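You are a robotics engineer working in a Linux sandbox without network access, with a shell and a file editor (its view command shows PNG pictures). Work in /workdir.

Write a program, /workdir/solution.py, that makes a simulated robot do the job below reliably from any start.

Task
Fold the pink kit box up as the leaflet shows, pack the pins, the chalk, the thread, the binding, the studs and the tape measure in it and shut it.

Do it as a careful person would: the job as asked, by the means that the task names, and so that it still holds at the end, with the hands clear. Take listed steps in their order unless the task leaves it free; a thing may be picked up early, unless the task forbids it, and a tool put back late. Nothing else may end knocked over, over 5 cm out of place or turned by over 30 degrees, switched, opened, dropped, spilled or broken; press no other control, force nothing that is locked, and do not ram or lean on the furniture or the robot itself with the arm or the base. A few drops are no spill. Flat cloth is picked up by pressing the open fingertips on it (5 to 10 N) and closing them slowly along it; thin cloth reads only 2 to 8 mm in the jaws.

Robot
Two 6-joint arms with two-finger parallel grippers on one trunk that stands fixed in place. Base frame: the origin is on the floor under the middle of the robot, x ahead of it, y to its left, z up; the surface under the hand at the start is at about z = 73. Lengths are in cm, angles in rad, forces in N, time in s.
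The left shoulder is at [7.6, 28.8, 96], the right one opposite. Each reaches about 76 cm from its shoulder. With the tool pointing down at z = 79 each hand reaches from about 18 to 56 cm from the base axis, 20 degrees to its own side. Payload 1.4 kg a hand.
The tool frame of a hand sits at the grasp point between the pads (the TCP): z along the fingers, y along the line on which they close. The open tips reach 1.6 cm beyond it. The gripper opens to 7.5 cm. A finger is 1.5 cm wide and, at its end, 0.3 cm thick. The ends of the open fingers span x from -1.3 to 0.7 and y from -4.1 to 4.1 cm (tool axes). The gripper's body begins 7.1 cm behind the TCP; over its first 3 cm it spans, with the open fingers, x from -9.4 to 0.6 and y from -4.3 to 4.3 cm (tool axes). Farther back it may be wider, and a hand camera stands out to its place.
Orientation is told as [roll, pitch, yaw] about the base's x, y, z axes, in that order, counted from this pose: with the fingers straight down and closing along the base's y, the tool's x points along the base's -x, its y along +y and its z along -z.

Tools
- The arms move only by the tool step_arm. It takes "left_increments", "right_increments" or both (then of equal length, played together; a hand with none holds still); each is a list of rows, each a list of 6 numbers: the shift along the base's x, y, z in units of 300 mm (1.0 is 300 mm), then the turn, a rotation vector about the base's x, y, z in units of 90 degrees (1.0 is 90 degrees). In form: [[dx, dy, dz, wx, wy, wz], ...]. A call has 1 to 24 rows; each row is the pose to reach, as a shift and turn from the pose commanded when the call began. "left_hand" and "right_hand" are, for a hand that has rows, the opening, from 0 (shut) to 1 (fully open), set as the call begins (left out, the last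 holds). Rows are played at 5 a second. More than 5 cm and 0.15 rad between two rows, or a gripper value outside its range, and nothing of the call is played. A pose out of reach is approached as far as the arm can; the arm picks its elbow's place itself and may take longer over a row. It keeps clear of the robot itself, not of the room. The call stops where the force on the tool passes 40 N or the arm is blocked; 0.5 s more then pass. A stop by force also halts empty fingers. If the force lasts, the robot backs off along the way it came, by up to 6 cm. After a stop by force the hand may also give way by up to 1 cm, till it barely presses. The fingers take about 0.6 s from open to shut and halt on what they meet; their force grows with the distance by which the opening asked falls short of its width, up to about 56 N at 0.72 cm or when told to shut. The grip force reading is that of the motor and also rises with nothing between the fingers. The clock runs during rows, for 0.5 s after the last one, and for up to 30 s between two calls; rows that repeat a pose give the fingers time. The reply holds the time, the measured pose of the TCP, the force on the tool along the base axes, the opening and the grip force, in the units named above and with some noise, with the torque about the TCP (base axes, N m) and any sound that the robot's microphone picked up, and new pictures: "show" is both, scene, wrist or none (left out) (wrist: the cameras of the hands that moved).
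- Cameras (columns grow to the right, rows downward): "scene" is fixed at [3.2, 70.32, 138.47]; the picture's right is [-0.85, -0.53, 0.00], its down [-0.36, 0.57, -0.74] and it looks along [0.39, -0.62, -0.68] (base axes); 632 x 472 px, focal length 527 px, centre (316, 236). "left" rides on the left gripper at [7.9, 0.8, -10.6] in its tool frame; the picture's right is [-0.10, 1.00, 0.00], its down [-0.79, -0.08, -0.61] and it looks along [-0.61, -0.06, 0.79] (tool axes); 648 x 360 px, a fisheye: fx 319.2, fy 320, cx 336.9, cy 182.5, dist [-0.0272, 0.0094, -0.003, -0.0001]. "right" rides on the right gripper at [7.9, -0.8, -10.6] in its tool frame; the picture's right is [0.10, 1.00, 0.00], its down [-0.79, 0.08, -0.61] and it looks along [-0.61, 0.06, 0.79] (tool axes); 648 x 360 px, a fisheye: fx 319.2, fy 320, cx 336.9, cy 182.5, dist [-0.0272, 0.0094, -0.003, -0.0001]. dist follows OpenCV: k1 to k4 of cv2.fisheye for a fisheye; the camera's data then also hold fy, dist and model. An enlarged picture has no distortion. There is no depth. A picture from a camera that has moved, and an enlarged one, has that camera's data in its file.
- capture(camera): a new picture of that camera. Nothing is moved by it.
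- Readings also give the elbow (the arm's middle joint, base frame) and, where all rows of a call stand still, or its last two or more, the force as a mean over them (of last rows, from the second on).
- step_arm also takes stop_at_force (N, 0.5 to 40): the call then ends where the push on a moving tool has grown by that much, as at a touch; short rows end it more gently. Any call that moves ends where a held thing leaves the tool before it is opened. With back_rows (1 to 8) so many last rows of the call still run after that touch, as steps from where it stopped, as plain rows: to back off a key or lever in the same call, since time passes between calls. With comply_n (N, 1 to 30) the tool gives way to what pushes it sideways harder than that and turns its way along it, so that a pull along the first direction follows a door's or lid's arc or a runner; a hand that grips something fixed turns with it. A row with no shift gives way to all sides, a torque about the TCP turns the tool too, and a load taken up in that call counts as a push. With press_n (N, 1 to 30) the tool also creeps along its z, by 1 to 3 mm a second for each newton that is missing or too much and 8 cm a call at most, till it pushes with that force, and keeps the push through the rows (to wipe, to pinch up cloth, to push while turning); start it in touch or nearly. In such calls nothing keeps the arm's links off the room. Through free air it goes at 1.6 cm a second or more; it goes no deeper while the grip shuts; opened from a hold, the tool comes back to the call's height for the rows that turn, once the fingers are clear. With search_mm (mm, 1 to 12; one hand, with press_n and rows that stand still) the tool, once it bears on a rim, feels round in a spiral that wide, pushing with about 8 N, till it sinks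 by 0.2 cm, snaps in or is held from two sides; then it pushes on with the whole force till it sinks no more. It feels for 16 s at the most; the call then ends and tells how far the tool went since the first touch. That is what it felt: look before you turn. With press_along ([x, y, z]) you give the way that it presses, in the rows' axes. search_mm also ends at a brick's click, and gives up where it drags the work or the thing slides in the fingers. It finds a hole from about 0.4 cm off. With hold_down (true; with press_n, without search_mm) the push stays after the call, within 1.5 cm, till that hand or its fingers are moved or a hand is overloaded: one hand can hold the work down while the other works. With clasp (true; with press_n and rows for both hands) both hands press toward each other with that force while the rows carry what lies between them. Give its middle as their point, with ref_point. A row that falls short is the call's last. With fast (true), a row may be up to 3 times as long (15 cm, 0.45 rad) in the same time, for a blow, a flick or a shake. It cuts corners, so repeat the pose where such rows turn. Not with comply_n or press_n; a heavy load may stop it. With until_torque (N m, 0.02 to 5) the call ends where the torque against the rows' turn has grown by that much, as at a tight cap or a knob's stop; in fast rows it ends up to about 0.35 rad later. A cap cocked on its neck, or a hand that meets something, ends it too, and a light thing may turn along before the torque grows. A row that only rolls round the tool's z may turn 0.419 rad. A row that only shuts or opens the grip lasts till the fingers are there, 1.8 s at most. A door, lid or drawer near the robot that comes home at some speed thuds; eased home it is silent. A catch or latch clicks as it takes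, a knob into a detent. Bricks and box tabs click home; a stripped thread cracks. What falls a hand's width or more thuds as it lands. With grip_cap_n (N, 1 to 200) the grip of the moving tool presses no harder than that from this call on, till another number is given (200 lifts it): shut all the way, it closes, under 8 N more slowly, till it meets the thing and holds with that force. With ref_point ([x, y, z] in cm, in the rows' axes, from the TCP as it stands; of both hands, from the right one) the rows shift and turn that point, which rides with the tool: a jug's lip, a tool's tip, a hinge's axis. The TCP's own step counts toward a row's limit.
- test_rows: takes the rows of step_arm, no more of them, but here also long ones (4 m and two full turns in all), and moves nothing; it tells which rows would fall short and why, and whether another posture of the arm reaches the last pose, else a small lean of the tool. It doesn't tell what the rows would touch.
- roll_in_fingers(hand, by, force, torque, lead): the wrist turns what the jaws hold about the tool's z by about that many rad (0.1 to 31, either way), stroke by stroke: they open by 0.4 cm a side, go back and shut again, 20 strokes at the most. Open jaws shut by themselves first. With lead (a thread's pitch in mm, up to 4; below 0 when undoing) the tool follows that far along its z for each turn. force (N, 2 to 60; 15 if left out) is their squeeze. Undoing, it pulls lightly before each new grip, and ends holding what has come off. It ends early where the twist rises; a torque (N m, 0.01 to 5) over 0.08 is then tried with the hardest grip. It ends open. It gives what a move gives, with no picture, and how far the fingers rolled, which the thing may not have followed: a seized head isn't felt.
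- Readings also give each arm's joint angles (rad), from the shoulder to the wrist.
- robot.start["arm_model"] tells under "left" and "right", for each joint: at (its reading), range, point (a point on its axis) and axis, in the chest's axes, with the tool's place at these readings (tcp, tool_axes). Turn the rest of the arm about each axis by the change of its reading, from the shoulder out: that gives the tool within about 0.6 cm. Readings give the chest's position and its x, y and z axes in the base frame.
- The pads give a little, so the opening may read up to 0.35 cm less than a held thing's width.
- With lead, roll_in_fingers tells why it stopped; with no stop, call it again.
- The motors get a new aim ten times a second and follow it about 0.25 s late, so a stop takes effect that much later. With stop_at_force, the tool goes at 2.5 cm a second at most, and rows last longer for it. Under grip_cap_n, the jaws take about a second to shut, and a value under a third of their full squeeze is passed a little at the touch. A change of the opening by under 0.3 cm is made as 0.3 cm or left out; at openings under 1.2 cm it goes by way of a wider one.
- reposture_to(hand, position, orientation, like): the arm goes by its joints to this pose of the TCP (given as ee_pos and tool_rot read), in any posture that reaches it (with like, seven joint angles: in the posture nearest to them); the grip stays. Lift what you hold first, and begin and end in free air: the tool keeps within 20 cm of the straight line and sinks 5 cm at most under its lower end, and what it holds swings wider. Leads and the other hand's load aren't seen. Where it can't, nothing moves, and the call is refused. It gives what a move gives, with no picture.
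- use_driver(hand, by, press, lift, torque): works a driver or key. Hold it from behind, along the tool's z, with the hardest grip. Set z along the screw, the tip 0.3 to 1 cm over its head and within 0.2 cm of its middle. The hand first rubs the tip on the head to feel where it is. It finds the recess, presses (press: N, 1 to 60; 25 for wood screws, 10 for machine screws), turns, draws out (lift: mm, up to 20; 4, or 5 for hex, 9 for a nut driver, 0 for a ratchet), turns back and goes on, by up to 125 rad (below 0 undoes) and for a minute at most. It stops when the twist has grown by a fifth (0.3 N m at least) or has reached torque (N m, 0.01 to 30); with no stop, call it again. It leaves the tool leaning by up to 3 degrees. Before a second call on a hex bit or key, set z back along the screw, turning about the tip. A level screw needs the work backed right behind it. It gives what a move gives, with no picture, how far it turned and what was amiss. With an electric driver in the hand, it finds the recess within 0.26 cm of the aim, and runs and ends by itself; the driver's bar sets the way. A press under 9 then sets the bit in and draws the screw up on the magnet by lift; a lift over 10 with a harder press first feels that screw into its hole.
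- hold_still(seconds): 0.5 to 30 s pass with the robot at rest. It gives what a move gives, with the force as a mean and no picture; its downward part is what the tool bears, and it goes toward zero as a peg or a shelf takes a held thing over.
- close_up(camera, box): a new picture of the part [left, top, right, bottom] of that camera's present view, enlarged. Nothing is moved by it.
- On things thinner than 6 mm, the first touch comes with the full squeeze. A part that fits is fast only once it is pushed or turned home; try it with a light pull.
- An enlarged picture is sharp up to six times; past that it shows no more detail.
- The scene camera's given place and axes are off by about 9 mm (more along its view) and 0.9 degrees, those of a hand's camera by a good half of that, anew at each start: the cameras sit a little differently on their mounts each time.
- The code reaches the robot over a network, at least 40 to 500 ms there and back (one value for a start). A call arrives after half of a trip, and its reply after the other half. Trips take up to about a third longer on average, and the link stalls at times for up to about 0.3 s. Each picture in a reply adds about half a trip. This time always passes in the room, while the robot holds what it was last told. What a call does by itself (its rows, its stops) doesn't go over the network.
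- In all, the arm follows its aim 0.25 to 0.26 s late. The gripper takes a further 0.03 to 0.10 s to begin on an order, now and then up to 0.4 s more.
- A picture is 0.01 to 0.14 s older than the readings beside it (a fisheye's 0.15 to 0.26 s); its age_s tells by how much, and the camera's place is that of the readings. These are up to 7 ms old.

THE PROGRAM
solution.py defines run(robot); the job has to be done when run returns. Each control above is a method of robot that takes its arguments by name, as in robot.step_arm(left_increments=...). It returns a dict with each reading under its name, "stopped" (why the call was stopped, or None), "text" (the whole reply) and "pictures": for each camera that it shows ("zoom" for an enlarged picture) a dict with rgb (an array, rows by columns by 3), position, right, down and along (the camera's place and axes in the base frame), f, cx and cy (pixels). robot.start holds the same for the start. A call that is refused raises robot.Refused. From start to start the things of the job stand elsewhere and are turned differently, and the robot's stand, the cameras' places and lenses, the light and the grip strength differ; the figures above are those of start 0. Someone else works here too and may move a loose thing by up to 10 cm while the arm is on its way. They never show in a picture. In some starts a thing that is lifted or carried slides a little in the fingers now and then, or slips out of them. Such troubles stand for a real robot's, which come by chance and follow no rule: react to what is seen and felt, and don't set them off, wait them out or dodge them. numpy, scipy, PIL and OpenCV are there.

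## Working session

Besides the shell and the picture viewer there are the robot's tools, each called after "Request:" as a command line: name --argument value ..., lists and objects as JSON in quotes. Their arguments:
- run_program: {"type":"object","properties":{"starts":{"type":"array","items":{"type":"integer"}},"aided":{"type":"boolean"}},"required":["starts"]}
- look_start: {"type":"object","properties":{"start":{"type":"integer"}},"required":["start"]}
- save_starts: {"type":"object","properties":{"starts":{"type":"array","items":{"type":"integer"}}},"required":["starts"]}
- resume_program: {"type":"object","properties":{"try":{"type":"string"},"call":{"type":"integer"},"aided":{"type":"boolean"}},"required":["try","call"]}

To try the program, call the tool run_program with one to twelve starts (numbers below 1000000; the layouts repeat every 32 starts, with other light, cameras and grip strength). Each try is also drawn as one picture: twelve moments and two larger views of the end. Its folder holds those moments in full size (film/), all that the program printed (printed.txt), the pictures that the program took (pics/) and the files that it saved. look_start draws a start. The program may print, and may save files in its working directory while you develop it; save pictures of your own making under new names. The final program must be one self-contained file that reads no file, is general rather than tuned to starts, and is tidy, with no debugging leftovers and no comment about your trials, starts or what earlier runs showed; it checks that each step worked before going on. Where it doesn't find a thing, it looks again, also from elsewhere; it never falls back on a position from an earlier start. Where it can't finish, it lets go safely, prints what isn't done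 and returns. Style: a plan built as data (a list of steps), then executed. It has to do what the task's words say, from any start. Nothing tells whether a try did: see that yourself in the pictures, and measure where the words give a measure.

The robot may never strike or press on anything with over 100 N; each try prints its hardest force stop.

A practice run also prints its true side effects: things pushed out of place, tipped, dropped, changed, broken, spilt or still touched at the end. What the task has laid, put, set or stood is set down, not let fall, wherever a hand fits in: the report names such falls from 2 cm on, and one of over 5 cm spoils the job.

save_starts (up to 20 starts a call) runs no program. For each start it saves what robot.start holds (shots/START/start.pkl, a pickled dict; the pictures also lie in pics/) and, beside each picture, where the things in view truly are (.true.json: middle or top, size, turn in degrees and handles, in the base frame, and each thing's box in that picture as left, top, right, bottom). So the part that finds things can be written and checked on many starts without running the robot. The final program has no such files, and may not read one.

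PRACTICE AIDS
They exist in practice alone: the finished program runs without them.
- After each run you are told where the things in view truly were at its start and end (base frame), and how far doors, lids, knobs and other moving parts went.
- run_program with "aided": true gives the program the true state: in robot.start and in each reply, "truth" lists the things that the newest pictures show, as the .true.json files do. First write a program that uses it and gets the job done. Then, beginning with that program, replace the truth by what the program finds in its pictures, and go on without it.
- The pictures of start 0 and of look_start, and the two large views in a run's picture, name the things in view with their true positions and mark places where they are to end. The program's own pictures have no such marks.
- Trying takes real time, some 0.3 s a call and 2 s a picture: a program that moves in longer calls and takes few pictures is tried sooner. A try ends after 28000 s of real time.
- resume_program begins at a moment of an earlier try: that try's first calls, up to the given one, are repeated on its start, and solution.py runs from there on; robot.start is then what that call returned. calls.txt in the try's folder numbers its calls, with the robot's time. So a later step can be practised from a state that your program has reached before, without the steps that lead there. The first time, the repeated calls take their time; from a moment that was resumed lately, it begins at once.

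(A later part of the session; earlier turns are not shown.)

```bash
cd /workdir && ls && ls dev && wc -l dev/lib.py dev/eye.py
```

```text
dev
geo.py
ortho.py
pics
runs
shots
solution.py
start0
_e.py
blank.npy
dry.py
e1.py
e10.py
e11.py
e12.py
e13.py
e14.py
e15.py
e16.py
e17.py
e18.py
e19.py
e2.py
e20.py
e21.py
e22.py
e23.py
e24.py
e25.py
e26.py
e27.py
e28.py
e29.py
e3.py
e4.py
e5.py
e6.py
e7.py
e8.py
e9.py
eye.py
go.sh
lib.py
lib_old.py
mk.sh
r1.py
r2.py
r3.py
r4.py
r5.py
r6.py
res.py
t1.py
t2.py
t3.py
t4.py
t5.py
t6.py
t_ik.py
tile.py
vis.py
  450 dev/lib.py
   86 dev/eye.py
  536 total
```

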